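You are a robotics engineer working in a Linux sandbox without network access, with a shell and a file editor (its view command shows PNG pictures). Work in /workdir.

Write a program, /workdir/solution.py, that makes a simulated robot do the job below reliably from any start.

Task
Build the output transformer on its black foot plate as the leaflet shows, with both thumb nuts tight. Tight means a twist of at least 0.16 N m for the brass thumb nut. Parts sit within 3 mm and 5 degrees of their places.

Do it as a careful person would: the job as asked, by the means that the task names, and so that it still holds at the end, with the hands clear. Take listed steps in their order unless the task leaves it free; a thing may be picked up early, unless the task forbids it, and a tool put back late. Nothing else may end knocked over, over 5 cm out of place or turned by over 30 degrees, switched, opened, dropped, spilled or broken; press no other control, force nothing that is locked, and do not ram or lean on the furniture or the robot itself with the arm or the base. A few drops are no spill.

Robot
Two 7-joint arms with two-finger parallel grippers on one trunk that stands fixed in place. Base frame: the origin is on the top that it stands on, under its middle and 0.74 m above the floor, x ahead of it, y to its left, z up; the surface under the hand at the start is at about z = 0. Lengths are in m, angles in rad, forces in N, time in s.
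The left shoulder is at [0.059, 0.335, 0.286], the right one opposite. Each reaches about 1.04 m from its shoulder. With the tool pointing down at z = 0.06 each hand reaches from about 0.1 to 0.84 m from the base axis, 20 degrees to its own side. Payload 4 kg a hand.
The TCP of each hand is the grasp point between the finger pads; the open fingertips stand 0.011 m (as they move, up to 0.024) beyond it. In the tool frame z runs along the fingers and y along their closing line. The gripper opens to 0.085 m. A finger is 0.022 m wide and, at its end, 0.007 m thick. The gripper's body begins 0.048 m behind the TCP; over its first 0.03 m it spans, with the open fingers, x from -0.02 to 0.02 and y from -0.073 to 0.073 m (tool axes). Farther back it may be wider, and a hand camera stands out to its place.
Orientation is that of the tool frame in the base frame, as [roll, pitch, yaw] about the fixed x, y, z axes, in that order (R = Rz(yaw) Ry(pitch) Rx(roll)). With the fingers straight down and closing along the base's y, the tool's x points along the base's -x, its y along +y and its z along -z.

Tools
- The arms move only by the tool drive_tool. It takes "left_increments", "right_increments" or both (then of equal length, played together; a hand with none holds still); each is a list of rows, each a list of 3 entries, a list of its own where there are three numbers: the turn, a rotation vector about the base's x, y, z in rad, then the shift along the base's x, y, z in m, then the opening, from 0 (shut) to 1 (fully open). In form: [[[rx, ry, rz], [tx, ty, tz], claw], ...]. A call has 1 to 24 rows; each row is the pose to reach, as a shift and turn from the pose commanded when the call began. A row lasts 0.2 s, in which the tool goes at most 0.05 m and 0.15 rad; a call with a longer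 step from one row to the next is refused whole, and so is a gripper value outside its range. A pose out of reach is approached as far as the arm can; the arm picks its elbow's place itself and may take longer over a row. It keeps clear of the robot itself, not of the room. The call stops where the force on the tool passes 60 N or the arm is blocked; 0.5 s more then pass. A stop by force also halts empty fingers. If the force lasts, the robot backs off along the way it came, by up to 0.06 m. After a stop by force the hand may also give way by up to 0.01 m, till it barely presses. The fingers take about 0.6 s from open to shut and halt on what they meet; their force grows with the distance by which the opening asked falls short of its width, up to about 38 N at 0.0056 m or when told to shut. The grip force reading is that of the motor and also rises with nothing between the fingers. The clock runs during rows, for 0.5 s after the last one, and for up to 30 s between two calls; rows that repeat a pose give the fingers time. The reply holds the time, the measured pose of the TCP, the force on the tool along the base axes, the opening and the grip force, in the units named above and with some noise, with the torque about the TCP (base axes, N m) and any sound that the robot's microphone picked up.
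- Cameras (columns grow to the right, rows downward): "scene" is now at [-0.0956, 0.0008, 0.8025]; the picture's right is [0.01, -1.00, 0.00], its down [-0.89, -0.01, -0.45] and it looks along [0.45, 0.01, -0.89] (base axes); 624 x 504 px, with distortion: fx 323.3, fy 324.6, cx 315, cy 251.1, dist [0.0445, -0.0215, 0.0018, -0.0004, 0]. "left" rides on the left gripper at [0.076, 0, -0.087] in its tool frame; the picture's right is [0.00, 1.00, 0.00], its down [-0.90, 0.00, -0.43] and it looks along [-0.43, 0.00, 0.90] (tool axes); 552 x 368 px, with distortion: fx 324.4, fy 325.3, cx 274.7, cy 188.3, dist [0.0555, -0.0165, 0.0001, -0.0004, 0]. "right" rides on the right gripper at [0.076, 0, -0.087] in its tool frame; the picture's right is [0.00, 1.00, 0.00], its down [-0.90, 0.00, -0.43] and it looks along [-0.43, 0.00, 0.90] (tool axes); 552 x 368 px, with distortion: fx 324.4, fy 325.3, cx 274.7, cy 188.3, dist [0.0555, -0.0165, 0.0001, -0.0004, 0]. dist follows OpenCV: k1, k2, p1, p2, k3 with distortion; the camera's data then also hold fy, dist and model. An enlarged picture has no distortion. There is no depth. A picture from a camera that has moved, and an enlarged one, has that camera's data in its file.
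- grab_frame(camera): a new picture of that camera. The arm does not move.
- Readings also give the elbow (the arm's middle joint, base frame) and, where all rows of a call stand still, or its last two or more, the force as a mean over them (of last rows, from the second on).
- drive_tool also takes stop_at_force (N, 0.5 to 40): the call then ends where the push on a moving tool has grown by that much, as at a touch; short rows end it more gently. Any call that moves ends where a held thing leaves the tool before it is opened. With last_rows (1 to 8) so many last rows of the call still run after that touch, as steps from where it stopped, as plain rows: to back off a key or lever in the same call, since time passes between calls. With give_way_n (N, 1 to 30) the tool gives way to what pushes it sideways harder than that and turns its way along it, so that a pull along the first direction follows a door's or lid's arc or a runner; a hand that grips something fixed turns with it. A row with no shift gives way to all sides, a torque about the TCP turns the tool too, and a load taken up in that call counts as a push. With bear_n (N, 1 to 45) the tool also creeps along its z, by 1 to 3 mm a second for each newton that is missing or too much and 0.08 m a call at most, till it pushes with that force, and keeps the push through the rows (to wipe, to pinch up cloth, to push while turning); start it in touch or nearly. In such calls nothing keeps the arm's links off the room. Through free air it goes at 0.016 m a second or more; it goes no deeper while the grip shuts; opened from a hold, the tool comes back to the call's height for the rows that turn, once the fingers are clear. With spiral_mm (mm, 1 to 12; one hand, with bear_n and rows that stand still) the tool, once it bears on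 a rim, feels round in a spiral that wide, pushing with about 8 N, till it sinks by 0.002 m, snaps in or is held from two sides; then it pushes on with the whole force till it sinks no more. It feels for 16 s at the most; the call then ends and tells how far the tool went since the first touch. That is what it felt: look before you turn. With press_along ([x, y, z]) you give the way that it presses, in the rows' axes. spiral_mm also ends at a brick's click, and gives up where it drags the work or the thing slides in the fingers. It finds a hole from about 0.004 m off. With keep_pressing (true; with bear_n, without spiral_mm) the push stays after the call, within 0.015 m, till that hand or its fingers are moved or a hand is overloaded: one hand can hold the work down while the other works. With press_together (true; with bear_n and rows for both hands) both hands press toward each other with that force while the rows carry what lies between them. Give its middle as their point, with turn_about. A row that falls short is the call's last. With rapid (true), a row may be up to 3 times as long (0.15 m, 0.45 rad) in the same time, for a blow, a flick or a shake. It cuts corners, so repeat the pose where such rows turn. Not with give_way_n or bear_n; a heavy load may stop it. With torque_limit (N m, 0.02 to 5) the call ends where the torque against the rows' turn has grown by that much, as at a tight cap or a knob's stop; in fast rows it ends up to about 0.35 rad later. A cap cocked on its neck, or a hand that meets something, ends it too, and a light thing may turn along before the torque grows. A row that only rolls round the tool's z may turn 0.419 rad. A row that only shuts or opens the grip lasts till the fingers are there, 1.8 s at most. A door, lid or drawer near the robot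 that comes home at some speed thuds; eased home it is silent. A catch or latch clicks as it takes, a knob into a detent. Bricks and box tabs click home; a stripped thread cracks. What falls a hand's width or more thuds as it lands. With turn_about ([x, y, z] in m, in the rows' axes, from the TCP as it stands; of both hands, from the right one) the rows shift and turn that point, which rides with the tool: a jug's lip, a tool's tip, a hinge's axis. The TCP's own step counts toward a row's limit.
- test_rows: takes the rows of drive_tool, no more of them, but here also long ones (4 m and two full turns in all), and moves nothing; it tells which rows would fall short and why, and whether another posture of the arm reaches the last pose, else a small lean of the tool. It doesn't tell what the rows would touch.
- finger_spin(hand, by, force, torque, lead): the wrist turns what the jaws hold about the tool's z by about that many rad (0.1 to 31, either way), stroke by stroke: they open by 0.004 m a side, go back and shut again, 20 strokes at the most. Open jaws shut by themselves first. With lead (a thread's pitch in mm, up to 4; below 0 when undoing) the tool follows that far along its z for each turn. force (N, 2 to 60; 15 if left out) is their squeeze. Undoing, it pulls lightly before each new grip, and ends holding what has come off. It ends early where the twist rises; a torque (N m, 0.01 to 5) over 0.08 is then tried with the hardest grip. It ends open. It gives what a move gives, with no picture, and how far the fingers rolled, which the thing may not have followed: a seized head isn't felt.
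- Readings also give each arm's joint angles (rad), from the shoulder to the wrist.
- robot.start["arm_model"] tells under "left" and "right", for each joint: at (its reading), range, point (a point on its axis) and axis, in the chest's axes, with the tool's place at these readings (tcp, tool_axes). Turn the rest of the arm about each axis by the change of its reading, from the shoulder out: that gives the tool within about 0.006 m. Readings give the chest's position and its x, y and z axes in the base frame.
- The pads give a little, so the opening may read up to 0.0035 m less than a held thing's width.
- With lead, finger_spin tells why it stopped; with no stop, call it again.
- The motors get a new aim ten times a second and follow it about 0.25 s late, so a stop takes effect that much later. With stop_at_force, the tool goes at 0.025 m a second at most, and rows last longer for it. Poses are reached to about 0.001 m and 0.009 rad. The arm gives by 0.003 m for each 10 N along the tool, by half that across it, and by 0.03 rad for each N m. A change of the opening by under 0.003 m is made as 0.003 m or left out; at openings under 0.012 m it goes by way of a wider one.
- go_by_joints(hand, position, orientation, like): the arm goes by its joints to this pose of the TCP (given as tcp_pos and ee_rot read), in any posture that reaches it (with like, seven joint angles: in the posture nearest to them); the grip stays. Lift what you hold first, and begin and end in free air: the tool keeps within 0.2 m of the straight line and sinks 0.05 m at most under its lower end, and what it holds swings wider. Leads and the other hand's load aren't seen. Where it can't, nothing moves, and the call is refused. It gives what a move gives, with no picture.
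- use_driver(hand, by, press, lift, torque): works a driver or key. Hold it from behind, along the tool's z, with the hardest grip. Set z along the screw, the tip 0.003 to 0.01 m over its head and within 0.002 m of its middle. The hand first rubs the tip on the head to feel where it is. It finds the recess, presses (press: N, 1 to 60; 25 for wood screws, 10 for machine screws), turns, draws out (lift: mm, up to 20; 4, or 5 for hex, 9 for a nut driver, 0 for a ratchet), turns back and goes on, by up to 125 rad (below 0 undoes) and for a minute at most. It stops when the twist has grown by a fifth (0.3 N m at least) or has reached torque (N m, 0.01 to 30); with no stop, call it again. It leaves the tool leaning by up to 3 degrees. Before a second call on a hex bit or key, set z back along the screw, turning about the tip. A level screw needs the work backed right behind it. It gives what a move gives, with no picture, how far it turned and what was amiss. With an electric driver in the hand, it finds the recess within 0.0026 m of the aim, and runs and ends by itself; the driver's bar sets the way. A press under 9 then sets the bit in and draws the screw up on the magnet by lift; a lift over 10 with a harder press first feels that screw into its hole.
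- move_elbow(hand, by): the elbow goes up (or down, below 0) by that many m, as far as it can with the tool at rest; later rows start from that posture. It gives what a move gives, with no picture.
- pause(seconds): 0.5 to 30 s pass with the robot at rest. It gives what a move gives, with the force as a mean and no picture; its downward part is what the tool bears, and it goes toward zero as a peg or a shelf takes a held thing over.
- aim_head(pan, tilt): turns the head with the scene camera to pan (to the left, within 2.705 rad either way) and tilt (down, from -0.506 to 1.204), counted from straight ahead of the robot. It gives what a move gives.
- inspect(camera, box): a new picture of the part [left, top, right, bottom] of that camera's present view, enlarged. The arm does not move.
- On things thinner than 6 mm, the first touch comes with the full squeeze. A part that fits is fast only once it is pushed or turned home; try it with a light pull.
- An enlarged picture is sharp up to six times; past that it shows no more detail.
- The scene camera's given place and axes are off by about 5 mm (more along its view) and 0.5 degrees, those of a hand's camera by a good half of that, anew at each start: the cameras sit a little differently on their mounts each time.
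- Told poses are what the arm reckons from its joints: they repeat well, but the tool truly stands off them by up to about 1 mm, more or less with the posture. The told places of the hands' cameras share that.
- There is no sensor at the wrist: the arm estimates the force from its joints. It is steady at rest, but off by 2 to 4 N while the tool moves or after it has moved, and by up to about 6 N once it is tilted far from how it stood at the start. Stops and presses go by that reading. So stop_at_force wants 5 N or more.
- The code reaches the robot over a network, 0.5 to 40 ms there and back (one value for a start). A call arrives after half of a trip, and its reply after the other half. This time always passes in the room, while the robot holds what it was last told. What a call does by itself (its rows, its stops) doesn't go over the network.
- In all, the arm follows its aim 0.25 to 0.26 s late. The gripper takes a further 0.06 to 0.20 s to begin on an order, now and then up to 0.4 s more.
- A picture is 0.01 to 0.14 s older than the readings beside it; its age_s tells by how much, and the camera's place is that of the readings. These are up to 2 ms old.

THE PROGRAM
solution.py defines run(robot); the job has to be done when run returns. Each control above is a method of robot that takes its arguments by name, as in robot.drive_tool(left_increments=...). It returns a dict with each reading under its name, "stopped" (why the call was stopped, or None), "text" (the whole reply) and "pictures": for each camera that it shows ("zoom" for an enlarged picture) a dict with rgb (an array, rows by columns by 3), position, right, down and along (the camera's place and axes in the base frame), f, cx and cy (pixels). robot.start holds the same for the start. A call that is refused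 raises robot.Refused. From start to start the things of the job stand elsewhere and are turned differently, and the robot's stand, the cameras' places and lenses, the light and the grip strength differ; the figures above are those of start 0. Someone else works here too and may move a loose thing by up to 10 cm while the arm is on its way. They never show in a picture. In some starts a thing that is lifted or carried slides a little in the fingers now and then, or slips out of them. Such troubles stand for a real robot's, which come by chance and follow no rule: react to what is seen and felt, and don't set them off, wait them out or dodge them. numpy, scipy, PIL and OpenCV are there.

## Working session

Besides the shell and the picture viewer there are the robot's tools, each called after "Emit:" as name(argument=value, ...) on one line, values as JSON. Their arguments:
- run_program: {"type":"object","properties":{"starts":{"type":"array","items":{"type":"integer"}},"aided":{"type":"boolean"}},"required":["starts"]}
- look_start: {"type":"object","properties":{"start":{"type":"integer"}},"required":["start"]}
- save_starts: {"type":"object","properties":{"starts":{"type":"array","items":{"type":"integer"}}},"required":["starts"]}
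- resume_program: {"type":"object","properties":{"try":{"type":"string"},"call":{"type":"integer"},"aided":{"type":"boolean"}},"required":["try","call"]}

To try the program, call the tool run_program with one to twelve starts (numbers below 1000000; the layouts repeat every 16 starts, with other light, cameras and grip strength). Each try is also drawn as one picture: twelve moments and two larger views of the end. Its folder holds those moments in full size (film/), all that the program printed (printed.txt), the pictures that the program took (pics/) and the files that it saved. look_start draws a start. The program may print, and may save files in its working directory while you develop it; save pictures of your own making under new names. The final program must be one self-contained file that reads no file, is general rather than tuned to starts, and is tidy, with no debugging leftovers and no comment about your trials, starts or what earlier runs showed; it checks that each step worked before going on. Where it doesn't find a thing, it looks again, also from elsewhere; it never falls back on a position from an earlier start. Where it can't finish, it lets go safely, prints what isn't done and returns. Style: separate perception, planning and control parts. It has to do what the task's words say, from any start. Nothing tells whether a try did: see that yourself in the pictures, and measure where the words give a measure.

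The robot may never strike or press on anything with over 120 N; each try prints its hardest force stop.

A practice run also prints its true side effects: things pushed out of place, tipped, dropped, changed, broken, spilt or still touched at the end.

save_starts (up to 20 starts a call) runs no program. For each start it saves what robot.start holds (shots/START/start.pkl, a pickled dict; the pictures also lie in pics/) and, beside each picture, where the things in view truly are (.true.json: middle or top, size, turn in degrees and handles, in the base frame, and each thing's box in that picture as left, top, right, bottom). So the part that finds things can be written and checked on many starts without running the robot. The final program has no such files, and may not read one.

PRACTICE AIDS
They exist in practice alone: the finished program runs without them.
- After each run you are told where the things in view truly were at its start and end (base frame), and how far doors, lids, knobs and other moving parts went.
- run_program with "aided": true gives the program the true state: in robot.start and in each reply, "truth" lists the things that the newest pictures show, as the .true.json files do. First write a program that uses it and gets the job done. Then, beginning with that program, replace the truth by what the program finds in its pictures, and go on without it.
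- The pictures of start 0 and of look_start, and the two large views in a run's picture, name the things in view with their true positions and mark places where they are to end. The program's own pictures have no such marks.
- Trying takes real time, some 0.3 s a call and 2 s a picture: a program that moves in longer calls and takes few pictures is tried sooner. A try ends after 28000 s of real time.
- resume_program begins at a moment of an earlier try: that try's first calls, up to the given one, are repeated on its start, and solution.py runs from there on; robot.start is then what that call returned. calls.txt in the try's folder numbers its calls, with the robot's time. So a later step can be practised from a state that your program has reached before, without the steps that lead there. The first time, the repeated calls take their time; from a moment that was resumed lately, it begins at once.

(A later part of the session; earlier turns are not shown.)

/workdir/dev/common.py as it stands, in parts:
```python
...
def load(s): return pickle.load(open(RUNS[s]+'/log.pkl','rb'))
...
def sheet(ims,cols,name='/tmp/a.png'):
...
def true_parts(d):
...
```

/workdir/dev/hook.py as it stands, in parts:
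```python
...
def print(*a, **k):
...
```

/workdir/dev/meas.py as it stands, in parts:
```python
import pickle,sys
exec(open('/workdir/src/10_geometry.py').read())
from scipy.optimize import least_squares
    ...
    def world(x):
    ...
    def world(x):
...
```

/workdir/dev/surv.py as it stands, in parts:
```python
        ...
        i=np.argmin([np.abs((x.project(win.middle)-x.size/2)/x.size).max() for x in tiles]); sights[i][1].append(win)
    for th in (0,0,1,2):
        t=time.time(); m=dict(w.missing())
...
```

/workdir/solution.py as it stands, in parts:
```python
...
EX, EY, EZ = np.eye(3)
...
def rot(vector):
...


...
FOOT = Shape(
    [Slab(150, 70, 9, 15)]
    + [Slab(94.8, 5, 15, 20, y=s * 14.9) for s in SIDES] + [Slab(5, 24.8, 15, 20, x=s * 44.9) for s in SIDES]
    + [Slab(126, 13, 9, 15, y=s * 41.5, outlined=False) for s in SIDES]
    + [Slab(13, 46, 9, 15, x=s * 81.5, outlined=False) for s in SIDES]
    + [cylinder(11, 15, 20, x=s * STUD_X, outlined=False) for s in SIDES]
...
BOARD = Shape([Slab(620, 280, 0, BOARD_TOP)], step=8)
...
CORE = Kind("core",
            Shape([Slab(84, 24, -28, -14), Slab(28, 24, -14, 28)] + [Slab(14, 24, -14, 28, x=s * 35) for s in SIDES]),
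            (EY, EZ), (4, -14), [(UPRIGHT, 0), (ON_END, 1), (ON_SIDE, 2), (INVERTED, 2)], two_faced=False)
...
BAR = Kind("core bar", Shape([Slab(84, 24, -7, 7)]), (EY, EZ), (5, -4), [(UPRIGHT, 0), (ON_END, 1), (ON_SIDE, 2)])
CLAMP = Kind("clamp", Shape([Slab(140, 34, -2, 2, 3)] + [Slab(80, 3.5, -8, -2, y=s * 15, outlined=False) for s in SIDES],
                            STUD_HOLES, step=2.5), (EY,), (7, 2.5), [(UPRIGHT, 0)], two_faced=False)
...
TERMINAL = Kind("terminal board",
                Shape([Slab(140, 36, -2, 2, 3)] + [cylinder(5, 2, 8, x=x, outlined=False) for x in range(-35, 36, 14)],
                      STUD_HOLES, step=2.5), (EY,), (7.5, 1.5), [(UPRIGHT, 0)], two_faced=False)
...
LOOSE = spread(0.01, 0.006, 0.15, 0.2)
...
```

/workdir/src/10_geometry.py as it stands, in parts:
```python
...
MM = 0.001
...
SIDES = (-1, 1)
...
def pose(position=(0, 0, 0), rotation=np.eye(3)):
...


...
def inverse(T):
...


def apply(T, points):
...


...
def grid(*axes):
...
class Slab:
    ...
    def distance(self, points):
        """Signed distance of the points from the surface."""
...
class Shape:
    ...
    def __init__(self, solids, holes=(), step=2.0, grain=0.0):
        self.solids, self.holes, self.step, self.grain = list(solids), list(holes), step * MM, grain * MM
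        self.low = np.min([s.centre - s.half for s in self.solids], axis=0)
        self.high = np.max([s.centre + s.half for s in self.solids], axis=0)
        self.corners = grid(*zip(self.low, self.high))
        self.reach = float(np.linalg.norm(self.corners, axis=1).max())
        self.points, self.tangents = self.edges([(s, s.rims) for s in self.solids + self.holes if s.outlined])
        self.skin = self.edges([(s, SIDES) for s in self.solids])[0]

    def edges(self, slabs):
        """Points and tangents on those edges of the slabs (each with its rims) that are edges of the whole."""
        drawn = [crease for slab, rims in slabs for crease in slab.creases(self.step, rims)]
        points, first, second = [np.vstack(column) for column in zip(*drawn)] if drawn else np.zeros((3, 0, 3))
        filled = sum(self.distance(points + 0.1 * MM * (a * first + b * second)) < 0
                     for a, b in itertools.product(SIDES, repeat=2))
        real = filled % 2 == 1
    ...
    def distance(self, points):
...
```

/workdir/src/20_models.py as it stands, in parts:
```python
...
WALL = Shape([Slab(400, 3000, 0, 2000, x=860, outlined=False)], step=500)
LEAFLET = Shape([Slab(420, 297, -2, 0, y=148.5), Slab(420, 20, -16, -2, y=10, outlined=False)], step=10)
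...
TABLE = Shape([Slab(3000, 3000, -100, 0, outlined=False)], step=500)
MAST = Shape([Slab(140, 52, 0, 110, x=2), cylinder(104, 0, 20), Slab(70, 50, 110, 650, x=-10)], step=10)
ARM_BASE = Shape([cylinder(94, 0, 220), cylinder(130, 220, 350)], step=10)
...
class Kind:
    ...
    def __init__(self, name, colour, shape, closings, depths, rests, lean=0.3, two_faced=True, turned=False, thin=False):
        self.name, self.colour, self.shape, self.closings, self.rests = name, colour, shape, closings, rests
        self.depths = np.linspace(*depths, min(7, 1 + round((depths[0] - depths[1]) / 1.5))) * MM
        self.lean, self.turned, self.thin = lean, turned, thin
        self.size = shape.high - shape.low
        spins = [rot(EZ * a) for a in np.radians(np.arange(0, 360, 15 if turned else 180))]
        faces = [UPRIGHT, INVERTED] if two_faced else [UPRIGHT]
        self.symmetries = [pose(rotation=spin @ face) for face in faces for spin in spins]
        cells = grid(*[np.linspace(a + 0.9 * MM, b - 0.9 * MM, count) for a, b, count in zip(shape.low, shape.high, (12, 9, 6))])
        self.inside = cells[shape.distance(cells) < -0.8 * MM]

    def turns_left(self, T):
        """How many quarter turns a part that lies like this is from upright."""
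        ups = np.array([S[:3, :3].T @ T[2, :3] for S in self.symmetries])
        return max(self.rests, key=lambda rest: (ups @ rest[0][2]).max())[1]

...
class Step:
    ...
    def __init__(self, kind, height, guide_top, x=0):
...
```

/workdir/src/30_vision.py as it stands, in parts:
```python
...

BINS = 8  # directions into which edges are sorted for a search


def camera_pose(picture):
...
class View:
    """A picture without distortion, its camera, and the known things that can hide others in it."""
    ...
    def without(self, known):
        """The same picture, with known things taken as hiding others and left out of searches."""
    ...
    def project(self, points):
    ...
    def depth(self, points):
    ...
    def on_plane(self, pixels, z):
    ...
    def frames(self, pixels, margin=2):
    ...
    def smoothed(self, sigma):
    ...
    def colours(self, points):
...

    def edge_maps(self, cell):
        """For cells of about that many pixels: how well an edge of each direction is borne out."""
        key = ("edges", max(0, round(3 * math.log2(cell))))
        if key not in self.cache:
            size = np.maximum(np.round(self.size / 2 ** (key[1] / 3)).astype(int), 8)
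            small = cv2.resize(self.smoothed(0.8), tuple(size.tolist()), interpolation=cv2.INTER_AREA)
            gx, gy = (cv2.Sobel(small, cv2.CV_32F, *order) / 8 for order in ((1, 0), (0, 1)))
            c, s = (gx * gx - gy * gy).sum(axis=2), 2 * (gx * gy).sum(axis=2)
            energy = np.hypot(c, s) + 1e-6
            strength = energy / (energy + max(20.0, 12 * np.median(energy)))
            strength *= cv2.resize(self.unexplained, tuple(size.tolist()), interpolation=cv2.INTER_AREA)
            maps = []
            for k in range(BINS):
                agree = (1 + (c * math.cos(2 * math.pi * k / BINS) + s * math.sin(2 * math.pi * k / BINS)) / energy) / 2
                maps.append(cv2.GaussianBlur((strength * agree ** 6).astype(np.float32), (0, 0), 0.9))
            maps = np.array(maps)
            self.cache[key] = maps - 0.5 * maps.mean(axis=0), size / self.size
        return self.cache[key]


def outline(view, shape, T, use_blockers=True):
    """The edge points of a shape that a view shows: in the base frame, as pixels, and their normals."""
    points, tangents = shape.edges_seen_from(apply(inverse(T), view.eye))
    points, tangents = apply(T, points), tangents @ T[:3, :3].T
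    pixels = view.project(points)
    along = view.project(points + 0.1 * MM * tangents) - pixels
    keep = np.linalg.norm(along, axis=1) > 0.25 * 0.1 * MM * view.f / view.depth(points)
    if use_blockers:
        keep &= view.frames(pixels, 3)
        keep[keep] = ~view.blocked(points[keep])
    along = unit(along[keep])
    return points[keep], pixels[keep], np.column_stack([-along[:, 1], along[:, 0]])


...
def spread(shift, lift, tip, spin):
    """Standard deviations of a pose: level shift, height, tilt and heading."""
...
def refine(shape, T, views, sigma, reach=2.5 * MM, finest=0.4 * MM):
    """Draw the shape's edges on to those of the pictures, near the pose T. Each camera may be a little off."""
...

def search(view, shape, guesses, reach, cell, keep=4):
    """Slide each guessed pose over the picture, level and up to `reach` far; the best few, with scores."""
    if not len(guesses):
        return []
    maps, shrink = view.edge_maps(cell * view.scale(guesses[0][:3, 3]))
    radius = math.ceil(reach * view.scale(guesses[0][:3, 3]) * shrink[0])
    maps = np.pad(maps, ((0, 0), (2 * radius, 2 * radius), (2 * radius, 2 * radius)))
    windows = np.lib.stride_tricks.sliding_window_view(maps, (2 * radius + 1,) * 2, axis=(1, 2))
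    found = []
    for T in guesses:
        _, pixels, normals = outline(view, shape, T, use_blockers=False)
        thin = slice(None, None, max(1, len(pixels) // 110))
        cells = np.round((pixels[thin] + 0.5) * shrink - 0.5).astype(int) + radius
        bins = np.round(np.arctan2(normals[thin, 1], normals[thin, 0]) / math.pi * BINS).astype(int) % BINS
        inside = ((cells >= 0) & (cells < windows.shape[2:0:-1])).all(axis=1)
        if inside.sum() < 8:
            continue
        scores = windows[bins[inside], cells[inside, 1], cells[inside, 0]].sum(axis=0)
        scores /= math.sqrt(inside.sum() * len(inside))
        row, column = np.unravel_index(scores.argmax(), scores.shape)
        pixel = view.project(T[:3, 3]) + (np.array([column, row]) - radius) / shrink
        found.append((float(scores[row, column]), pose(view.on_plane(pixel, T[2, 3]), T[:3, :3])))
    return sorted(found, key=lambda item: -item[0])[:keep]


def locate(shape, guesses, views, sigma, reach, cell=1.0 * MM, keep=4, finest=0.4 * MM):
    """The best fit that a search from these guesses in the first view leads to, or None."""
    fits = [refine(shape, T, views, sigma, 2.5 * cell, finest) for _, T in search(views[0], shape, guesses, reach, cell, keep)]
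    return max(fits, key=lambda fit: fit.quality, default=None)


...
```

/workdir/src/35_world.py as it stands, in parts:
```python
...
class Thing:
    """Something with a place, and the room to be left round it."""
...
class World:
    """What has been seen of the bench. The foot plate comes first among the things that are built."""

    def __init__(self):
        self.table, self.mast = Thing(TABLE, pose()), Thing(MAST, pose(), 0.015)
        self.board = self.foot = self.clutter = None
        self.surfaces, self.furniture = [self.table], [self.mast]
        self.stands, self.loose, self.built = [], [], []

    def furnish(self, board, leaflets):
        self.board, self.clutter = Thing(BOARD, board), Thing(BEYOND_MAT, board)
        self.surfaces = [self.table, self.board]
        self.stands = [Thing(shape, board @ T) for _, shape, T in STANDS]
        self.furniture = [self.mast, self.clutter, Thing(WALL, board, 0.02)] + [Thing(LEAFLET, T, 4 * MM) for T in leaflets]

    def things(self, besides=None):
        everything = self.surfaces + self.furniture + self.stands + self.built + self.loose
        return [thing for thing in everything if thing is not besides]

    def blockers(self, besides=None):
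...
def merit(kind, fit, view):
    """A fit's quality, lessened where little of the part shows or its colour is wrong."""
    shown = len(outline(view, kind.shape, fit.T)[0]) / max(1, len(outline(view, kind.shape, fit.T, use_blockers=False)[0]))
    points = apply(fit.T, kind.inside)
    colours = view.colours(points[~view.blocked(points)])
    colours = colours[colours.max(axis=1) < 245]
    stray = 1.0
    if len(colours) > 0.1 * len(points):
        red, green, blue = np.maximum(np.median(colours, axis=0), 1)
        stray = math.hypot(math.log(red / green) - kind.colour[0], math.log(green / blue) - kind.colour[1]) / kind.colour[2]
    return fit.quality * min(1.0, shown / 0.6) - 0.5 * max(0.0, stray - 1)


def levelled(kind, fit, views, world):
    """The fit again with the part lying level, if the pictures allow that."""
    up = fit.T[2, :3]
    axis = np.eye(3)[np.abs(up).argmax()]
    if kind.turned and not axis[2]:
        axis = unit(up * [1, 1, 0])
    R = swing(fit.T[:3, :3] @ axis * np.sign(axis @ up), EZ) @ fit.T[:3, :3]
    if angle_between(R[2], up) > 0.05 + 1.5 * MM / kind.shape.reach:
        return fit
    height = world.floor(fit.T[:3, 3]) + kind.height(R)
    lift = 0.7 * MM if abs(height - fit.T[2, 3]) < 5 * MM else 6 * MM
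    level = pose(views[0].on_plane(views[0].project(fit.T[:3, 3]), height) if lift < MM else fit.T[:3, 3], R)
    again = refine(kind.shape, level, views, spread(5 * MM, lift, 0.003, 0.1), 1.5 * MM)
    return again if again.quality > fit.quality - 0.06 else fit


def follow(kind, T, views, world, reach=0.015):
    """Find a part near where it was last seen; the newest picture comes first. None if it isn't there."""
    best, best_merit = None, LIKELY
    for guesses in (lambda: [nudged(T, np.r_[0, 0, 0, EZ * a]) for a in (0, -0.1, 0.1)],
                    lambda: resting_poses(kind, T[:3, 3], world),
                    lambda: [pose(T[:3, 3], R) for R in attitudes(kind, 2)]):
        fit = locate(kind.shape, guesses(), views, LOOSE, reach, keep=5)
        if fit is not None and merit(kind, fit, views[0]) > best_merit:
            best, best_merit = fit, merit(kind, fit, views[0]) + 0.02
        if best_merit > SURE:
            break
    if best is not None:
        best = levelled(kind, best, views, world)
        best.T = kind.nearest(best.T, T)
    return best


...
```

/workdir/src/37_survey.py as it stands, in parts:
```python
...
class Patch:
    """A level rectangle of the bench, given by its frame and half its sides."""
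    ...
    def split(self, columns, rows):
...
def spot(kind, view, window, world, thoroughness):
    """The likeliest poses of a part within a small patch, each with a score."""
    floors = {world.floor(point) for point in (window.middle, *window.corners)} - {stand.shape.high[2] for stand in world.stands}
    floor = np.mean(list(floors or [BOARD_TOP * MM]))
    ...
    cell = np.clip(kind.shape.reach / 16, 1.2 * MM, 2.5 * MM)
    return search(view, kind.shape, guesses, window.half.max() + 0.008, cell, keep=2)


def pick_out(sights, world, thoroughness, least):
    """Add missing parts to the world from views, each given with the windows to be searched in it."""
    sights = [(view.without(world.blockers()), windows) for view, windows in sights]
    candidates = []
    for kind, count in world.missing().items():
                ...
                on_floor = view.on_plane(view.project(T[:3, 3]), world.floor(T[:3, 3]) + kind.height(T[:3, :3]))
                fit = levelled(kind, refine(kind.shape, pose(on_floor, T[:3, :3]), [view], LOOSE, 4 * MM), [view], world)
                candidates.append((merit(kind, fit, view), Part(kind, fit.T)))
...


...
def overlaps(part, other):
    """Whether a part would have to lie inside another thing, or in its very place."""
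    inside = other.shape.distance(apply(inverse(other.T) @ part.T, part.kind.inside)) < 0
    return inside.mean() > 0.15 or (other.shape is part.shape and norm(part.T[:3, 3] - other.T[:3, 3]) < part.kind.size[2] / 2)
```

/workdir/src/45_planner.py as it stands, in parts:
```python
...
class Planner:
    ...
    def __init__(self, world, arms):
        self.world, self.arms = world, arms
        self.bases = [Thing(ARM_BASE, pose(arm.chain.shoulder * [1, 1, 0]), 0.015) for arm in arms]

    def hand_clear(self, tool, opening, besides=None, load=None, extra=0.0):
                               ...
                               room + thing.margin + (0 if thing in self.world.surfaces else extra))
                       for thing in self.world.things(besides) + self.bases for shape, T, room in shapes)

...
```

```bash
cd /workdir && kill -- -$(cat /tmp/bash_jobs.1000/8297039fc5d3/pid); sed -i 's/for th in (0,0,1,2):/for th in (0,0,1):/' dev/surv.py; export OMP_NUM_THREADS=1; (timeout 500 python -u dev/surv.py 0 1 3 4 6 > /tmp/o1 2>&1 & timeout 500 python -u dev/surv.py 7 8 10 11 14 > /tmp/o2 2>&1; wait); cat /tmp/o1 /tmp/o2
```

```text
0 wide0 [ 4.42  3.69  1.83  2.91 -2.86 -5.11] 0 wide [ 4.32  3.01  2.69  3.37 -5.75 -5.5 ] [array([ 16., 169.,  13.]), array([-596.,  116.,   15.])] 1.2s
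  pass 0 14.6s missing {'core': 1, 'core bar': 1, 'clamp': 1, 'terminal board': 1}
  pass 0 9.2s missing {'core': 1, 'core bar': 1, 'clamp': 1, 'terminal board': 1}
  pass 1 20.5s missing {'core': 1, 'core bar': 1, 'clamp': 1, 'terminal board': 1}
   off thumb nut [ 331.49 -172.55   24.58] 10.2 mm tilt 0 true 0
   not found core [301. 184.  37.] 0
   not found core bar [162. -55.  14.] 12
   not found clamp [385.  35.  25.] 0
   not found terminal board [ 385. -145.   25.] 0
1 wide0 [-0.01  4.02 -1.55  1.45  6.69  2.91] 1 wide [ 0.64  3.99 -1.69  1.58  9.87  2.71] [array([-35., 162.,  14.]), array([-595.,  117.,   15.])] 1.4s
  pass 0 15.6s missing {'red coil': 1, 'clamp': 1, 'terminal board': 1}
  pass 0 6.9s missing {'red coil': 1, 'clamp': 1, 'terminal board': 1}
  pass 1 9.9s missing {'red coil': 1, 'clamp': 1, 'terminal board': 1}
   off thumb nut [206.96  68.55   5.71] 7.3 mm tilt 8 true 47
   not found red coil [344. 349.   6.] 0
   not found clamp [435.  85.  25.] 0
   not found terminal board [435. -95.  25.] 0
3 wide0 [ 7.06  4.55 -4.54  5.28 14.33  3.49] 3 wide [ 7.37  4.34 -4.73  4.96 15.51  3.32] [array([-13., 166.,  14.]), array([-594.,  116.,   15.])] 1.3s
  pass 0 12.9s missing {'core': 1, 'red coil': 2, 'clamp': 1, 'terminal board': 1}
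  pass 0 7.7s missing {'core': 1, 'red coil': 2, 'clamp': 1, 'terminal board': 1}
  pass 1 18.6s missing {'red coil': 2, 'clamp': 1, 'terminal board': 1}
   off thumb nut [ 323.11 -148.06   14.13] 8.1 mm tilt 0 true 0
   off spacer [169.53 -31.34  -1.1 ] 9.7 mm tilt 0 true 0
   off spacer [171.82 267.5    0.91] 7.5 mm tilt 0 true 0
   off core [627.33 -15.96  28.  ] 615.0 mm tilt 180 true 7
   not found core [371. 543.  33.] 7
   not found red coil [275. 461.  15.] 0
   not found red coil [202. 448.  11.] 12
   not found clamp [435. 285.  25.] 0
   not found terminal board [435. 105.  25.] 0
4 wide0 [ 5.88  3.21 -0.44  8.53 12.92  3.62] 4 wide [ 3.27  3.43  1.3   3.    0.25 -0.92] [array([-28., 158.,  14.]), array([-594.,  116.,   14.])] 1.2s
  pass 0 12.9s missing {'core': 1, 'red coil': 1, 'clamp': 1, 'terminal board': 1}
  pass 0 9.0s missing {'core': 1, 'red coil': 1, 'clamp': 1, 'terminal board': 1}
  pass 1 20.1s missing {'red coil': 1, 'clamp': 1, 'terminal board': 1}
   off core [553.89  23.97  42.01] 377.0 mm tilt 90 true 0
   not found core [226. 210.  37.] 0
   not found clamp [435. 285.  25.] 0
   not found terminal board [435. 105.  25.] 0
   not found red coil [150. 484.   6.] 0
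6 wide0 [ 9.88  5.69 -7.17  0.5  -4.13 -6.04] 6 wide [ 9.58  3.83 -7.26 -0.06 -2.52 -6.65] [array([ 16., 175.,  14.]), array([-594.,  117.,   15.])] 1.3s
  pass 0 14.2s missing {'yellow coil': 1, 'core bar': 1, 'clamp': 1, 'terminal board': 1}
  pass 0 8.6s missing {'yellow coil': 1, 'core bar': 1, 'clamp': 1, 'terminal board': 1}
  pass 1 12.4s missing {'yellow coil': 1, 'clamp': 1, 'terminal board': 1}
   off spacer [ 302.3  -256.99   -0.78] 10.2 mm tilt 0 true 0
   off core bar [217.51  79.4   39.97] 330.1 mm tilt 82 true 0
   not found yellow coil [402. 422.  11.] 11
   not found core bar [496. 255.  16.] 0
   not found clamp [435. 185.  25.] 0
   not found terminal board [435.   5.  25.] 0
7 wide0 [ 8.87  2.7  -3.8   2.92  7.5   8.14] 7 wide [ 8.83  1.93 -4.2   2.22  6.13  7.68] [array([-10., 182.,  15.]), array([-594.,  117.,   13.])] 1.3s
  pass 0 14.5s missing {'core': 1, 'red coil': 1, 'clamp': 1, 'terminal board': 1}
  pass 0 9.8s missing {'core': 1, 'red coil': 1, 'clamp': 1, 'terminal board': 1}
  pass 1 22.4s missing {'red coil': 1, 'clamp': 1, 'terminal board': 1}
   off spacer [ 428.48 -204.52   -1.14] 11.6 mm tilt 0 true 0
   not found red coil [321. 499.   6.] 0
   not found clamp [385. 235.  25.] 0
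   not found terminal board [385.  55.  25.] 0
8 wide0 [ 7.66 -2.2  -3.8  -2.55  2.1  -1.19] 8 wide [ 6.94 -4.71 -5.59 -2.87  1.42  0.43] [array([  6., 173.,  15.]), array([-594.,  118.,   14.])] 1.5s
  pass 0 15.2s missing {'red coil': 1, 'yellow coil': 1, 'core bar': 1, 'clamp': 1, 'spacer': 2, 'terminal board': 1}
  pass 0 10.6s missing {'red coil': 1, 'yellow coil': 1, 'core bar': 1, 'clamp': 1, 'spacer': 2, 'terminal board': 1}
  pass 1 16.0s missing {'red coil': 1, 'yellow coil': 1, 'core bar': 1, 'clamp': 1, 'terminal board': 1}
   off thumb nut [213.74  81.32  25.05] 10.6 mm tilt 0 true 0
   off spacer [ 380.41 -129.8     3.57] 5.1 mm tilt 83 true 90
   off spacer [-69.77  26.08   7.03] 474.8 mm tilt 90 true 90
   not found yellow coil [459. 477.  12.] 16
   not found core bar [463. 329.  11.] 23
   not found clamp [385. 285.  25.] 0
   not found spacer [457. 163.   8.] 0
   not found terminal board [385. 105.  25.] 0
   not found red coil [175. 519.  12.] 10
10 wide0 [-8.93  3.21  5.19  4.7   9.44  4.03] 10 wide [-6.11  7.38  5.39  7.33  2.96  4.91] [array([ 18., 169.,  17.]), array([-594.,  117.,   13.])] 1.1s
  pass 0 12.2s missing {'red coil': 1, 'clamp': 1, 'terminal board': 1}
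  pass 0 6.0s missing {'red coil': 1, 'clamp': 1, 'terminal board': 1}
  pass 1 8.3s missing {'red coil': 1, 'clamp': 1, 'terminal board': 1}
   off thumb nut [313.83  40.76  22.83] 9.3 mm tilt 0 true 0
   off red coil [ -6.56 421.67   0.75] 5.7 mm tilt 1 true 0
   off thumb nut [ 97.2  -32.82   7.37] 2.9 mm tilt 13 true 0
   off core bar [489.21   7.     0.83] 560.5 mm tilt 18 true 0
   not found red coil [395. 461.  15.] 0
   not found core bar [367. 554.   7.] 0
   not found clamp [385. 285.  25.] 0
   not found terminal board [385. 105.  25.] 0
11 wide0 [ 0.07  1.5  -4.85  2.15  3.67 -1.27] 11 wide [-0.19  1.37 -5.27  2.65  4.04 -0.59] [array([  0., 169.,  17.]), array([-596.,  116.,   15.])] 1.2s
  pass 0 13.3s missing {'core': 1, 'core bar': 1, 'clamp': 1, 'terminal board': 1}
  pass 0 8.3s missing {'core': 1, 'core bar': 1, 'clamp': 1, 'terminal board': 1}
  pass 1 17.9s missing {'core': 1, 'core bar': 1, 'clamp': 1, 'terminal board': 1}
   off spacer [ 322.17 -190.5    16.85] 4.1 mm tilt 0 true 0
   off red coil [137.47  69.64   1.34] 5.3 mm tilt 1 true 0
   off yellow coil [240.9  153.74  14.54] 4.3 mm tilt 0 true 0
   off washer [ 272.13 -269.42   21.35] 4.6 mm tilt 1 true 0
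   off spacer [225.65 -15.09  16.91] 4.5 mm tilt 0 true 0
   off washer [ 270.94 -268.5    23.92] 4.3 mm tilt 0 true 0
   not found core [561. 300.  28.] 0
   not found washer [ 360. -267.   24.] 0
   not found core bar [425. 324.   7.] 0
   not found clamp [435.  85.  25.] 0
   not found terminal board [435. -95.  25.] 0
14 wide0 [ 3.37 -3.26 -7.47 -2.31  4.7   1.18] 14 wide [ 2.99 -3.09 -8.11 -2.19  6.79  1.01] [array([ -0., 172.,  14.]), array([-595.,  116.,   14.])] 1.3s
  pass 0 14.1s missing {'core': 1, 'red coil': 1, 'yellow coil': 1, 'clamp': 1, 'terminal board': 1, 'thumb nut': 1}
  pass 0 12.9s missing {'core': 1, 'red coil': 1, 'yellow coil': 1, 'clamp': 1, 'terminal board': 1, 'thumb nut': 1}
  pass 1 28.9s missing {'core': 1, 'red coil': 1, 'yellow coil': 1, 'clamp': 1, 'terminal board': 1}
   off washer [ 81.34 176.5    9.53] 484.2 mm tilt 0 true 0
   off red coil [ 81.14 176.3    5.57] 344.0 mm tilt 0 true 0
   off core bar [ 561.96 -154.02   -8.04] 453.1 mm tilt 28 true 9
   off thumb nut [566.34 422.05   7.79] 579.3 mm tilt 101 true 0
   not found core [578. 283.  28.] 0
   not found red coil [412. 351.   6.] 0
   not found washer [ 360. -267.   24.] 0
   not found yellow coil [ 82. 177.   6.] 0
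   not found red coil [420. 235.  15.] 0
   not found core bar [195. 111.  12.] 9
   not found clamp [435.  85.  25.] 0
   not found terminal board [435. -95.  25.] 0
   not found thumb nut [ 508. -199.   11.] 55
```

```bash
cd /workdir && cat > /tmp/n.py <<'E'
exec(open('/workdir/dev/surv.py').read().split('ims=[]')[0])
s=int(sys.argv[1]); d=load(s); B=pose(d['B'],rot(EZ*-np.pi/2)); L=d['log']
v=View([l for l in L if l['tag']=='wide'][0]['pic']); fb=refine(BOARD,B,[v],BENCH,0.015,0.003); C=B@inverse(fb.T)
w=World(); w.furnish(B,[]); w.foot=Thing(FOOT,B@FOOT_POCKET); w.built.append(w.foot)
tiles=[View(l['pic']) for l in L if l['tag']=='tile']
for x in tiles: x.camera=C@x.camera
tiles=[x.without(w.blockers()) for x in tiles]
wins=Patch(B@pose([0,-.075,0]),(.42,.345)).split(9,6); sights=[(x,[]) for x in tiles]
for win in wins:
    i=np.argmin([np.abs((x.project(win.middle)-x.size/2)/x.size).max() for x in tiles]); sights[i][1].append(win)
for kind in (CORE,BAR,CLAMP,TERMINAL):
    leads = sorted(((score, T, view) for view, windows in sights for window in windows for score, T in spot(kind, view, window, w, 0)), key=lambda lead: -lead[0])
    tp=[T for k,T,_ in true_parts(d) if k is kind][0]
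    print(kind.name,tp[:3,3]*1e3,[(round(sc,2),(T[:2,3]*1e3).round().tolist()) for sc,T,_ in leads[:8]])
    for x in tiles:
        if x.frames(x.project(tp[:3,3])):
            f=locate(kind.shape,[tp],[x],LOOSE,0.01,0.002); print('   true',round(search(x,kind.shape,[tp],0.01,0.0025)[0][0],2),round(f.quality,2),round(merit(kind,f,x),2))
ims=[]
for x in tiles:
    im=np.clip(x.rgb,0,255).astype(np.uint8); ims.append(cv2.resize(im,(400,320)))
for x in tiles:
    m,_=x.edge_maps(0.0025*1400); ims.append(cv2.cvtColor(cv2.resize(np.clip(m.max(0)*500,0,255).astype(np.uint8),(400,320)),cv2.COLOR_GRAY2RGB))
sheet([ims[i] for i in (0,1,2,6,3,4,5,9)],4)
E
python /tmp/n.py 0
```

```text
core [301. 184.  37.] [(0.39, [121.0, -325.0]), (0.33, [122.0, -323.0]), (0.32, [115.0, -315.0]), (0.31, [234.0, -457.0]), (0.31, [241.0, -471.0]), (0.29, [532.0, 377.0]), (0.29, [47.0, 189.0]), (0.29, [520.0, 374.0])]
   true 0.27 0.94 0.94
core bar [162. -55.  14.] [(0.47, [487.0, -216.0]), (0.46, [483.0, -218.0]), (0.45, [180.0, -104.0]), (0.44, [177.0, 24.0]), (0.44, [486.0, -216.0]), (0.44, [179.0, -107.0]), (0.44, [178.0, 41.0]), (0.44, [487.0, -216.0])]
   true 0.41 0.79 0.79
clamp [385.  35.  25.] [(0.42, [464.0, 65.0]), (0.42, [184.0, 53.0]), (0.41, [490.0, -204.0]), (0.41, [184.0, 53.0]), (0.4, [183.0, -292.0]), (0.4, [466.0, 66.0]), (0.4, [183.0, -271.0]), (0.4, [182.0, -291.0])]
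   true 0.36 0.87 0.87
   true 0.4 0.86 0.86
terminal board [ 385. -145.   25.] [(0.41, [185.0, 70.0]), (0.41, [470.0, 64.0]), (0.41, [186.0, 53.0]), (0.41, [472.0, 65.0]), (0.4, [187.0, -295.0]), (0.4, [185.0, -294.0]), (0.4, [185.0, -294.0]), (0.39, [186.0, -297.0])]
   true 0.34 0.94 0.94
   true 0.27 0.91 0.91
```

View /tmp/a.png

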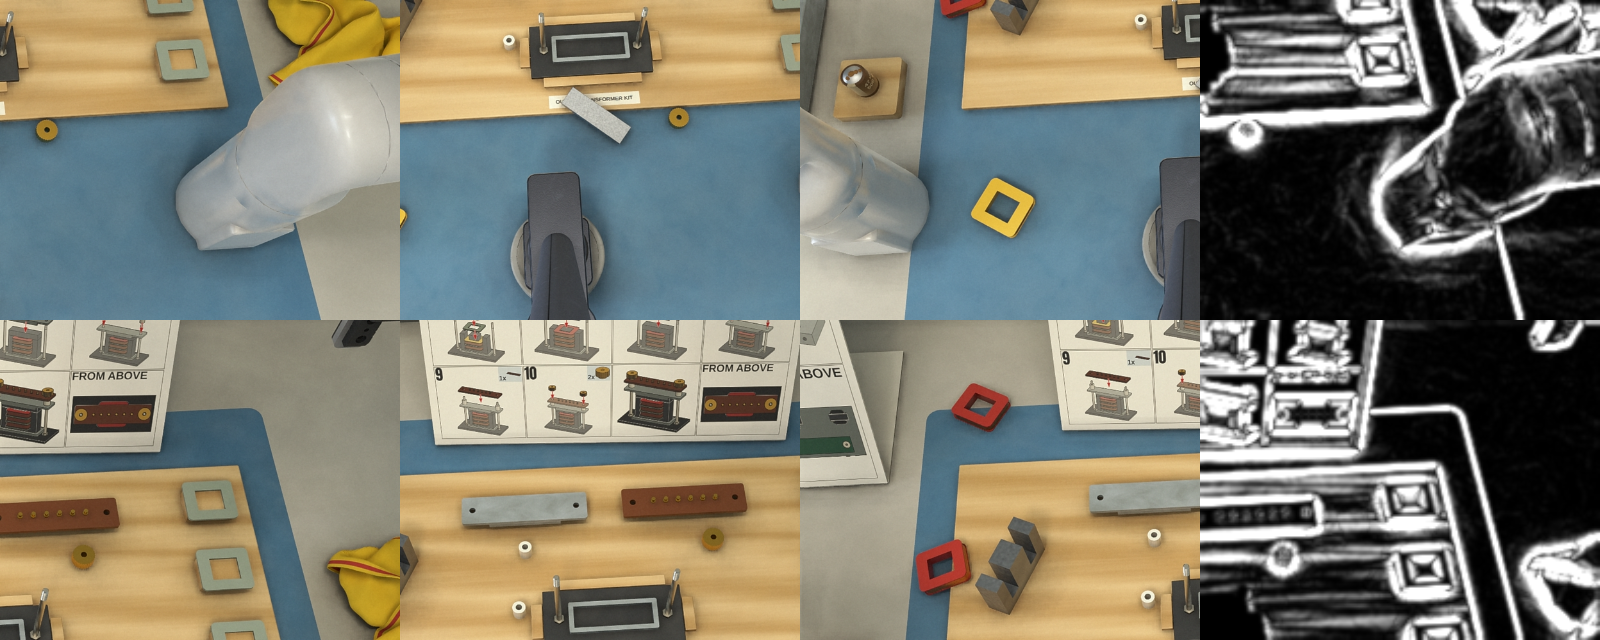

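```bash
cd /workdir && python - <<'E'
p='src/30_vision.py'; s=open(p).read()
a=s.index("    def edge_maps(self, cell):"); b=s.index("def outline(")
s=s[:a]+'''    def shrunk(self, cell):
        """The picture in cells of about that many pixels."""
        key = ("shrunk", max(0, round(3 * math.log2(cell))))
        if key not in self.cache:
            size = np.maximum(np.round(self.size / 2 ** (key[1] / 3)).astype(int), 8)
            self.cache[key] = cv2.resize(self.smoothed(0.8), tuple(size.tolist()), interpolation=cv2.INTER_AREA)
        return self.cache[key]

    def edge_maps(self, cell, faintest):
        """For cells of about that many pixels: how well an edge of each direction is borne out."""
        small = self.shrunk(cell)
        key = ("edges", small.shape, faintest)
        if key not in self.cache:
            gx, gy = (cv2.Sobel(small, cv2.CV_32F, *order) / 8 for order in ((1, 0), (0, 1)))
            c, s = (gx * gx - gy * gy).sum(axis=2), 2 * (gx * gy).sum(axis=2)
            energy = np.hypot(c, s) + 1e-6
            strength = energy / (energy + max(faintest, 12 * np.median(energy)))
            strength *= cv2.resize(self.unexplained, small.shape[1::-1], interpolation=cv2.INTER_AREA)
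            maps = []
            for k in range(BINS):
                agree = (1 + (c * math.cos(2 * math.pi * k / BINS) + s * math.sin(2 * math.pi * k / BINS)) / energy) / 2
                maps.append(cv2.GaussianBlur((strength * agree ** 6).astype(np.float32), (0, 0), 0.9))
            self.cache[key] = np.array(maps) - 0.5 * np.mean(maps, axis=0)
        return self.cache[key]

    def colour_map(self, cell, colour):
        """For cells of about that many pixels: how like the colour each is. Glare tells nothing."""
        small = self.shrunk(cell)
        key = ("colour", small.shape, colour)
        if key not in self.cache:
            likeness = np.where(small.max(axis=2) > GLARE * self.gain, 0.7, 1 / (1 + stray(small, colour) ** 6))
            self.cache[key] = likeness.astype(np.float32)
        return self.cache[key]


def stray(rgb, colour):
    """How far pixels are from a colour, in units of what the light can make of it."""
    red, green, blue = np.moveaxis(np.log(np.maximum(rgb, 1)), -1, 0)
    return np.hypot(red - green - colour[0], green - blue - colour[1]) / colour[2]


'''+s[b:]
a=s.index("def search("); b=s.index("def locate(")
s=s[:a]+'''def search(view, shape, guesses, reach, cell, keep=4, colour=None):
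    """Slide each guessed pose over the picture, level and up to `reach` far; the best few, with scores."""
    scale = view.scale(guesses[0][:3, 3])
    maps = view.edge_maps(cell * scale, min(150.0, 20 * (cell / MM) ** 2))
    if colour:
        maps = np.concatenate([maps, view.colour_map(cell * scale, colour)[None]])
    shrink = maps.shape[:0:-1] / view.size
    radius = math.ceil(reach * scale * shrink[0])
    maps = np.pad(maps, ((0, 0), (2 * radius, 2 * radius), (2 * radius, 2 * radius)))
    windows = np.lib.stride_tricks.sliding_window_view(maps, (2 * radius + 1,) * 2, axis=(1, 2))

    def mean_under(pixels, layers, most):
        thin = slice(None, None, 1 + len(pixels) // most)
        cells = np.round((pixels[thin] + 0.5) * shrink - 0.5).astype(int) + radius
        near = ((cells >= 0) & (cells < windows.shape[2:0:-1])).all(axis=1)
        return windows[layers[thin][near], cells[near, 1], cells[near, 0]].sum(axis=0) / math.sqrt(max(1, near.sum() * len(near)))

    found = []
    for T in guesses:
        _, pixels, normals = outline(view, shape, T, use_blockers=False)
        scores = mean_under(pixels, np.round(np.arctan2(normals[:, 1], normals[:, 0]) / math.pi * BINS).astype(int) % BINS, 150)
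        if colour:
            scores *= mean_under(view.project(apply(T, shape.inside)), np.full(len(shape.inside), BINS), 23)
        row, column = np.unravel_index(scores.argmax(), scores.shape)
        pixel = view.project(T[:3, 3]) + (np.array([column, row]) - radius) / shrink
        if scores[row, column] > 0:
            found.append((float(scores[row, column]), pose(view.on_plane(pixel, T[2, 3]), T[:3, :3])))
    return sorted(found, key=lambda item: -item[0])[:keep]


'''+s[b:]
s=s.replace("BINS = 8  # directions into which edges are sorted for a search\n","BINS = 8     # directions into which edges are sorted for a search\nGLARE = 245  # the brightness from which a pixel's colour is lost\n")
s=s.replace('''def locate(shape, guesses, views, sigma, reach, cell=1.0 * MM, keep=4, finest=0.4 * MM):''','''def locate(shape, guesses, views, sigma, reach, cell=1.0 * MM, keep=4, finest=0.4 * MM, colour=None):''')
s=s.replace('''    fits = [refine(shape, T, views, sigma, 2.5 * cell, finest) for _, T in search(views[0], shape, guesses, reach, cell, keep)]
''','''    leads = search(views[0], shape, guesses, reach, cell, keep, colour)
    fits = [refine(shape, T, views, sigma, 2.5 * cell, finest) for _, T in leads]
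''')
open(p,'w').write(s)

p='src/10_geometry.py'; s=open(p).read()
s=s.replace('''        self.skin = self.edges([(s, SIDES) for s in self.solids])[0]
''','''        self.skin = self.edges([(s, SIDES) for s in self.solids])[0]

    @functools.cached_property
    def inside(self):
        """Points spread through the material, in no order."""
        cells = grid(*[np.linspace(a + 0.9 * MM, b - 0.9 * MM, count) for a, b, count in zip(self.low, self.high, (12, 9, 6))])
        return np.random.default_rng(0).permutation(cells[self.distance(cells) < -0.8 * MM])
''')
open(p,'w').write(s)

p='src/20_models.py'; s=open(p).read()
a=s.index("        cells = grid(*[np.linspace(a + 0.9"); b=s.index("\n    def turns_left")
s=s[:a]+s[b:]
open(p,'w').write(s)

p='src/35_world.py'; s=open(p).read()
s=s.replace("kind.inside","kind.shape.inside")
a=s.index("    colours = colours[colours.max"); b=s.index("def levelled")
s=s[:a]+'''    colours = colours[colours.max(axis=1) < GLARE]
    wrong = stray(np.median(colours, axis=0), kind.colour) - 1 if len(colours) > 0.1 * len(points) else 0.0
    return fit.quality * min(1.0, shown / 0.6) - 0.5 * max(0.0, wrong)


'''+s[b:]
s=s.replace("lift = 0.7 * MM if abs(height - fit.T[2, 3]) < 5 * MM else 6 * MM","lift = 0.7 * MM if abs(height - fit.T[2, 3]) < 0.025 * views[0].depth(fit.T[:3, 3]) else 6 * MM")
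s=s.replace('''    def __init__(self):
        self.table, self.mast = Thing(TABLE, pose()), Thing(MAST, pose(), 0.015)
        self.board = self.foot = self.clutter = None
        self.surfaces, self.furniture = [self.table], [self.mast]
        self.stands, self.loose, self.built = [], [], []
''','''    def __init__(self, shoulders):
        self.table, self.mast = Thing(TABLE, pose()), Thing(MAST, pose(), 0.015)
        self.bases = [Thing(ARM_BASE, pose(shoulder * [1, 1, 0]), 0.015) for shoulder in shoulders]
        self.board = self.foot = self.clutter = None
        self.surfaces, self.furniture = [self.table], [self.mast]
        self.leaflets, self.stands, self.loose, self.built, self.decoys = [], [], [], [], []
''')
s=s.replace('''        self.furniture = [self.mast, self.clutter, Thing(WALL, board, 0.02)] + [Thing(LEAFLET, T, 4 * MM) for T in leaflets]
''','''        self.leaflets = [Thing(LEAFLET, T, 4 * MM) for T in leaflets]
        self.furniture = [self.mast, self.clutter, Thing(WALL, board, 0.02), *self.leaflets]
''')
s=s.replace("everything = self.surfaces + self.furniture + self.stands","everything = self.surfaces + self.furniture + self.bases + self.stands")
s=s.replace("fit = locate(kind.shape, guesses(), views, LOOSE, reach, keep=5)","fit = locate(kind.shape, guesses(), views, LOOSE, reach, keep=5, colour=kind.colour)")
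open(p,'w').write(s)

p='src/37_survey.py'; s=open(p).read()
s=s.replace("part.kind.inside","part.shape.inside")
s=s.replace("window.half.max() + 0.008, cell, keep=2)","window.half.max() + 0.008, cell, 2, kind.colour)")
s=s.replace("    sights = [(view.without(world.blockers()), windows) for view, windows in sights]","    known = world.blockers() + [(thing.shape, thing.T) for thing in (world.mast, *world.bases, *world.leaflets)]\n    sights = [(view.without(known), windows) for view, windows in sights]")
s=s.replace("[view], LOOSE, 4 * MM)","[view], spread(0.01, 0.003, 0.15, 0.2), 4 * MM)")
open(p,'w').write(s)
p='src/45_planner.py'; s=open(p).read()
s=s.replace("        self.bases = [Thing(ARM_BASE, pose(arm.chain.shoulder * [1, 1, 0]), 0.015) for arm in arms]\n","").replace("self.world.things(besides) + self.bases","self.world.things(besides)")
open(p,'w').write(s)
E
sed -i 's/w=World();/w=World(np.array([[.059,.335,.286],[.059,-.335,.286]]));/' dev/surv.py
cat > dev/par.sh <<'E'
export OMP_NUM_THREADS=1; (timeout 550 python -u $1 0 1 3 4 6 > /tmp/o1 2>&1 & timeout 550 python -u $1 7 8 10 11 14 > /tmp/o2 2>&1; wait); cat /tmp/o1 /tmp/o2
E
bash dev/par.sh dev/surv.py | sed 's/wide0.*\] \[array/ /' | cut -c1-170
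```

```text
0  ([ 16., 169.,  13.]), array([-596.,  116.,   15.])] 1.2s
  pass 0 14.5s missing {'core bar': 1, 'clamp': 1, 'spacer': 2}
  pass 0 4.3s missing {'core bar': 1, 'clamp': 1, 'spacer': 2}
  pass 1 5.6s missing {'clamp': 1}
   off red coil [319.15 263.95   7.13] 6.3 mm tilt 14 true 14
   off spacer [ 22.9  364.37   6.98] 399.7 mm tilt 90 true 0
   off spacer [  29.27 -387.21    6.98] 491.5 mm tilt 90 true 0
   off core bar [  24.97 -359.36   42.  ] 335.0 mm tilt 90 true 12
   not found core bar [162. -55.  14.] 12
   not found clamp [385.  35.  25.] 0
   not found spacer [336.  36.  17.] 0
   not found spacer [263.  45.  17.] 0
1  ([-35., 162.,  14.]), array([-595.,  117.,   15.])] 1.0s
  pass 0 14.8s missing {'red coil': 1, 'clamp': 1, 'terminal board': 1, 'thumb nut': 1}
  pass 0 8.9s missing {'red coil': 1, 'clamp': 1, 'terminal board': 1, 'thumb nut': 1}
  pass 1 13.5s missing {'red coil': 1, 'clamp': 1, 'terminal board': 1, 'thumb nut': 1}
   not found red coil [344. 349.   6.] 0
   not found clamp [435.  85.  25.] 0
   not found terminal board [435. -95.  25.] 0
   not found thumb nut [212.  69.  11.] 47
3  ([-13., 166.,  14.]), array([-594.,  116.,   15.])] 1.2s
  pass 0 16.4s missing {'washer': 3, 'red coil': 2, 'spacer': 1, 'thumb nut': 2}
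  pass 0 4.9s missing {'washer': 3, 'red coil': 2, 'spacer': 1, 'thumb nut': 2}
  pass 1 10.3s missing {'washer': 3, 'red coil': 2}
   off clamp [431.21 281.99  30.51] 7.3 mm tilt 0 true 0
   off terminal board [444.16 106.47  11.54] 16.3 mm tilt 0 true 0
   off spacer [229.99 145.28  17.76] 135.2 mm tilt 99 true 0
   off thumb nut [ 317.32 -237.89   11.58] 90.5 mm tilt 90 true 0
   off thumb nut [ 297.3  -237.48   11.57] 94.4 mm tilt 90 true 0
   not found washer [275. -67.  24.] 0
   not found red coil [275. 461.  15.] 0
   not found washer [360. -67.  24.] 0
   not found washer [445. -67.  24.] 0
   not found red coil [202. 448.  11.] 12
   not found spacer [167. -29.   8.] 0
   not found terminal board [435. 105.  25.] 0
   not found thumb nut [ 327. -148.    7.] 0
   not found thumb nut [ 215. -143.    7.] 0
4  ([-28., 158.,  14.]), array([-594.,  116.,   14.])] 1.2s
  pass 0 16.4s missing {'washer': 3, 'red coil': 1, 'spacer': 2, 'thumb nut': 2}
  pass 0 5.4s missing {'washer': 3, 'red coil': 1, 'spacer': 2, 'thumb nut': 2}
  pass 1 10.8s missing {'washer': 3, 'red coil': 1, 'thumb nut': 2}
   off clamp [430.84 281.97  30.41] 7.5 mm tilt 0 true 0
   off spacer [ 30.59 384.53   6.98] 446.8 mm tilt 90 true 0
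   off spacer [229.64 145.41  18.  ] 207.6 mm tilt 99 true 0
   not found washer [275. -67.  24.] 0
   not found washer [360. -67.  24.] 0
   not found washer [445. -67.  24.] 0
   not found spacer [ 481. -158.    8.] 0
   not found spacer [150. -46.   8.] 0
   not found thumb nut [425.  -6.  16.] 0
   not found thumb nut [376.  -9.  16.] 0
   not found red coil [150. 484.   6.] 0
6  ([ 16., 175.,  14.]), array([-594.,  117.,   15.])] 1.3s
  pass 0 16.8s missing {'yellow coil': 1, 'terminal board': 1, 'thumb nut': 1}
  pass 0 6.5s missing {'yellow coil': 1, 'terminal board': 1, 'thumb nut': 1}
  pass 1 11.2s missing {'yellow coil': 1, 'terminal board': 1, 'thumb nut': 1}
   off clamp [431.41 182.44  30.43] 7.0 mm tilt 0 true 0
   off core [ 98.23 325.5   28.  ] 344.9 mm tilt 0 true 8
   not found core [186.  -8.  33.] 8
   not found yellow coil [402. 422.  11.] 11
   not found terminal board [435.   5.  25.] 0
   not found thumb nut [493. -74.  16.] 0
7  ([-10., 182.,  15.]), array([-594.,  117.,   13.])] 1.2s
  pass 0 14.6s missing {'core': 1, 'washer': 3, 'red coil': 1, 'terminal board': 1, 'thumb nut': 1}
  pass 0 8.8s missing {'core': 1, 'washer': 3, 'red coil': 1, 'terminal board': 1, 'thumb nut': 1}
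  pass 1 23.6s missing {'core': 1, 'washer': 3, 'red coil': 1, 'terminal board': 1, 'thumb nut': 1}
   off clamp [380.68 232.4   30.58] 7.5 mm tilt 0 true 0
   off red coil [155.48 235.63   6.8 ] 4.3 mm tilt 14 true 14
   not found core [132.  68.  12.] 90
   not found washer [ 225. -117.   24.] 0
   not found washer [ 310. -117.   24.] 0
   not found washer [ 395. -117.   24.] 0
   not found red coil [321. 499.   6.] 0
   not found terminal board [385.  55.  25.] 0
   not found thumb nut [436. -25.  16.] 0
8  ([  6., 173.,  15.]), array([-594.,  118.,   14.])] 1.3s
  pass 0 16.6s missing {'washer': 3, 'red coil': 1, 'yellow coil': 1, 'core bar': 1, 'spacer': 2}
  pass 0 7.5s missing {'washer': 3, 'red coil': 1, 'yellow coil': 1, 'core bar': 1, 'spacer': 2}
  pass 1 15.0s missing {'washer': 3, 'red coil': 1, 'yellow coil': 1, 'core bar': 1, 'spacer': 2}
   off core [-98.98 316.09  28.  ] 338.9 mm tilt 2 true 0
   off clamp [381.16 282.13  30.6 ] 7.4 mm tilt 0 true 0
   not found core [219. 433.  37.] 0
   not found washer [225. -67.  24.] 0
   not found washer [310. -67.  24.] 0
   not found yellow coil [459. 477.  12.] 16
   not found washer [395. -67.  24.] 0
   not found core bar [463. 329.  11.] 23
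   not found spacer [ 380. -126.    7.] 90
   not found spacer [457. 163.   8.] 0
   not found red coil [175. 519.  12.] 10
10  ([ 18., 169.,  17.]), array([-594.,  117.,   13.])] 1.3s
  pass 0 16.2s missing {'washer': 3, 'red coil': 1, 'core bar': 1, 'spacer': 1, 'terminal board': 1, 'thumb nut': 2}
  pass 0 9.7s missing {'washer': 3, 'red coil': 1, 'core bar': 1, 'spacer': 1, 'terminal board': 1, 'thumb nut': 2}
  pass 1 17.2s missing {'washer': 3, 'red coil': 1, 'core bar': 1, 'terminal board': 1, 'thumb nut': 1}
   off red coil [ -6.74 420.88   2.29] 4.2 mm tilt 1 true 0
   off yellow coil [158.   290.92   8.89] 4.7 mm tilt 10 true 12
   off clamp [379.88 282.46  30.7 ] 8.1 mm tilt 0 true 0
   off spacer [ 231.4  -208.46    7.11] 261.5 mm tilt 78 true 0
   off thumb nut [ 255.43 -234.34   10.77] 255.2 mm tilt 91 true 0
   not found washer [225. -67.  24.] 0
   not found washer [310. -67.  24.] 0
   not found washer [395. -67.  24.] 0
   not found red coil [395. 461.  15.] 0
   not found core bar [367. 554.   7.] 0
   not found spacer [445. -58.  17.] 0
   not found terminal board [385. 105.  25.] 0
   not found thumb nut [320.  42.  16.] 0
   not found thumb nut [100. -32.   7.] 0
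11  ([  0., 169.,  17.]), array([-596.,  116.,   15.])] 1.4s
  pass 0 16.5s missing {'red coil': 1, 'clamp': 1, 'spacer': 1, 'terminal board': 1, 'thumb nut': 1}
  pass 0 9.3s missing {'red coil': 1, 'clamp': 1, 'spacer': 1, 'terminal board': 1, 'thumb nut': 1}
  pass 1 13.6s missing {'red coil': 1, 'clamp': 1, 'terminal board': 1, 'thumb nut': 1}
   off spacer [ 322.17 -190.5    16.85] 4.1 mm tilt 0 true 0
   off washer [ 271.38 -268.88   22.88] 4.2 mm tilt 1 true 0
   off yellow coil [240.89 153.74  14.54] 4.3 mm tilt 0 true 0
   off washer [ 356.37 -268.86   24.21] 4.1 mm tilt 0 true 0
   off spacer [  16.13 -347.17    6.99] 348.1 mm tilt 82 true 0
   not found red coil [140.  70.   6.] 0
   not found clamp [435.  85.  25.] 0
   not found terminal board [435. -95.  25.] 0
   not found thumb nut [ 354. -113.   16.] 0
   not found spacer [230. -14.  17.] 0
14  ([ -0., 172.,  14.]), array([-595.,  116.,   14.])] 1.1s
  pass 0 13.3s missing {'red coil': 2, 'yellow coil': 1, 'core bar': 1, 'clamp': 1, 'terminal board': 1, 'thumb nut': 2}
  pass 0 11.5s missing {'red coil': 2, 'yellow coil': 1, 'core bar': 1, 'clamp': 1, 'terminal board': 1, 'thumb nut': 2}
  pass 1 20.5s missing {'red coil': 2, 'yellow coil': 1, 'clamp': 1, 'terminal board': 1, 'thumb nut': 2}
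   off washer [ 82.57 177.67   4.19] 484.9 mm tilt 2 true 0
   off core bar [  18.32 -353.63   42.  ] 498.0 mm tilt 90 true 9
   not found red coil [412. 351.   6.] 0
   not found washer [ 360. -267.   24.] 0
   not found yellow coil [ 82. 177.   6.] 0
   not found red coil [420. 235.  15.] 0
   not found core bar [195. 111.  12.] 9
   not found clamp [435.  85.  25.] 0
   not found terminal board [435. -95.  25.] 0
   not found thumb nut [232. -51.  16.] 0
   not found thumb nut [ 508. -199.   11.] 55
```

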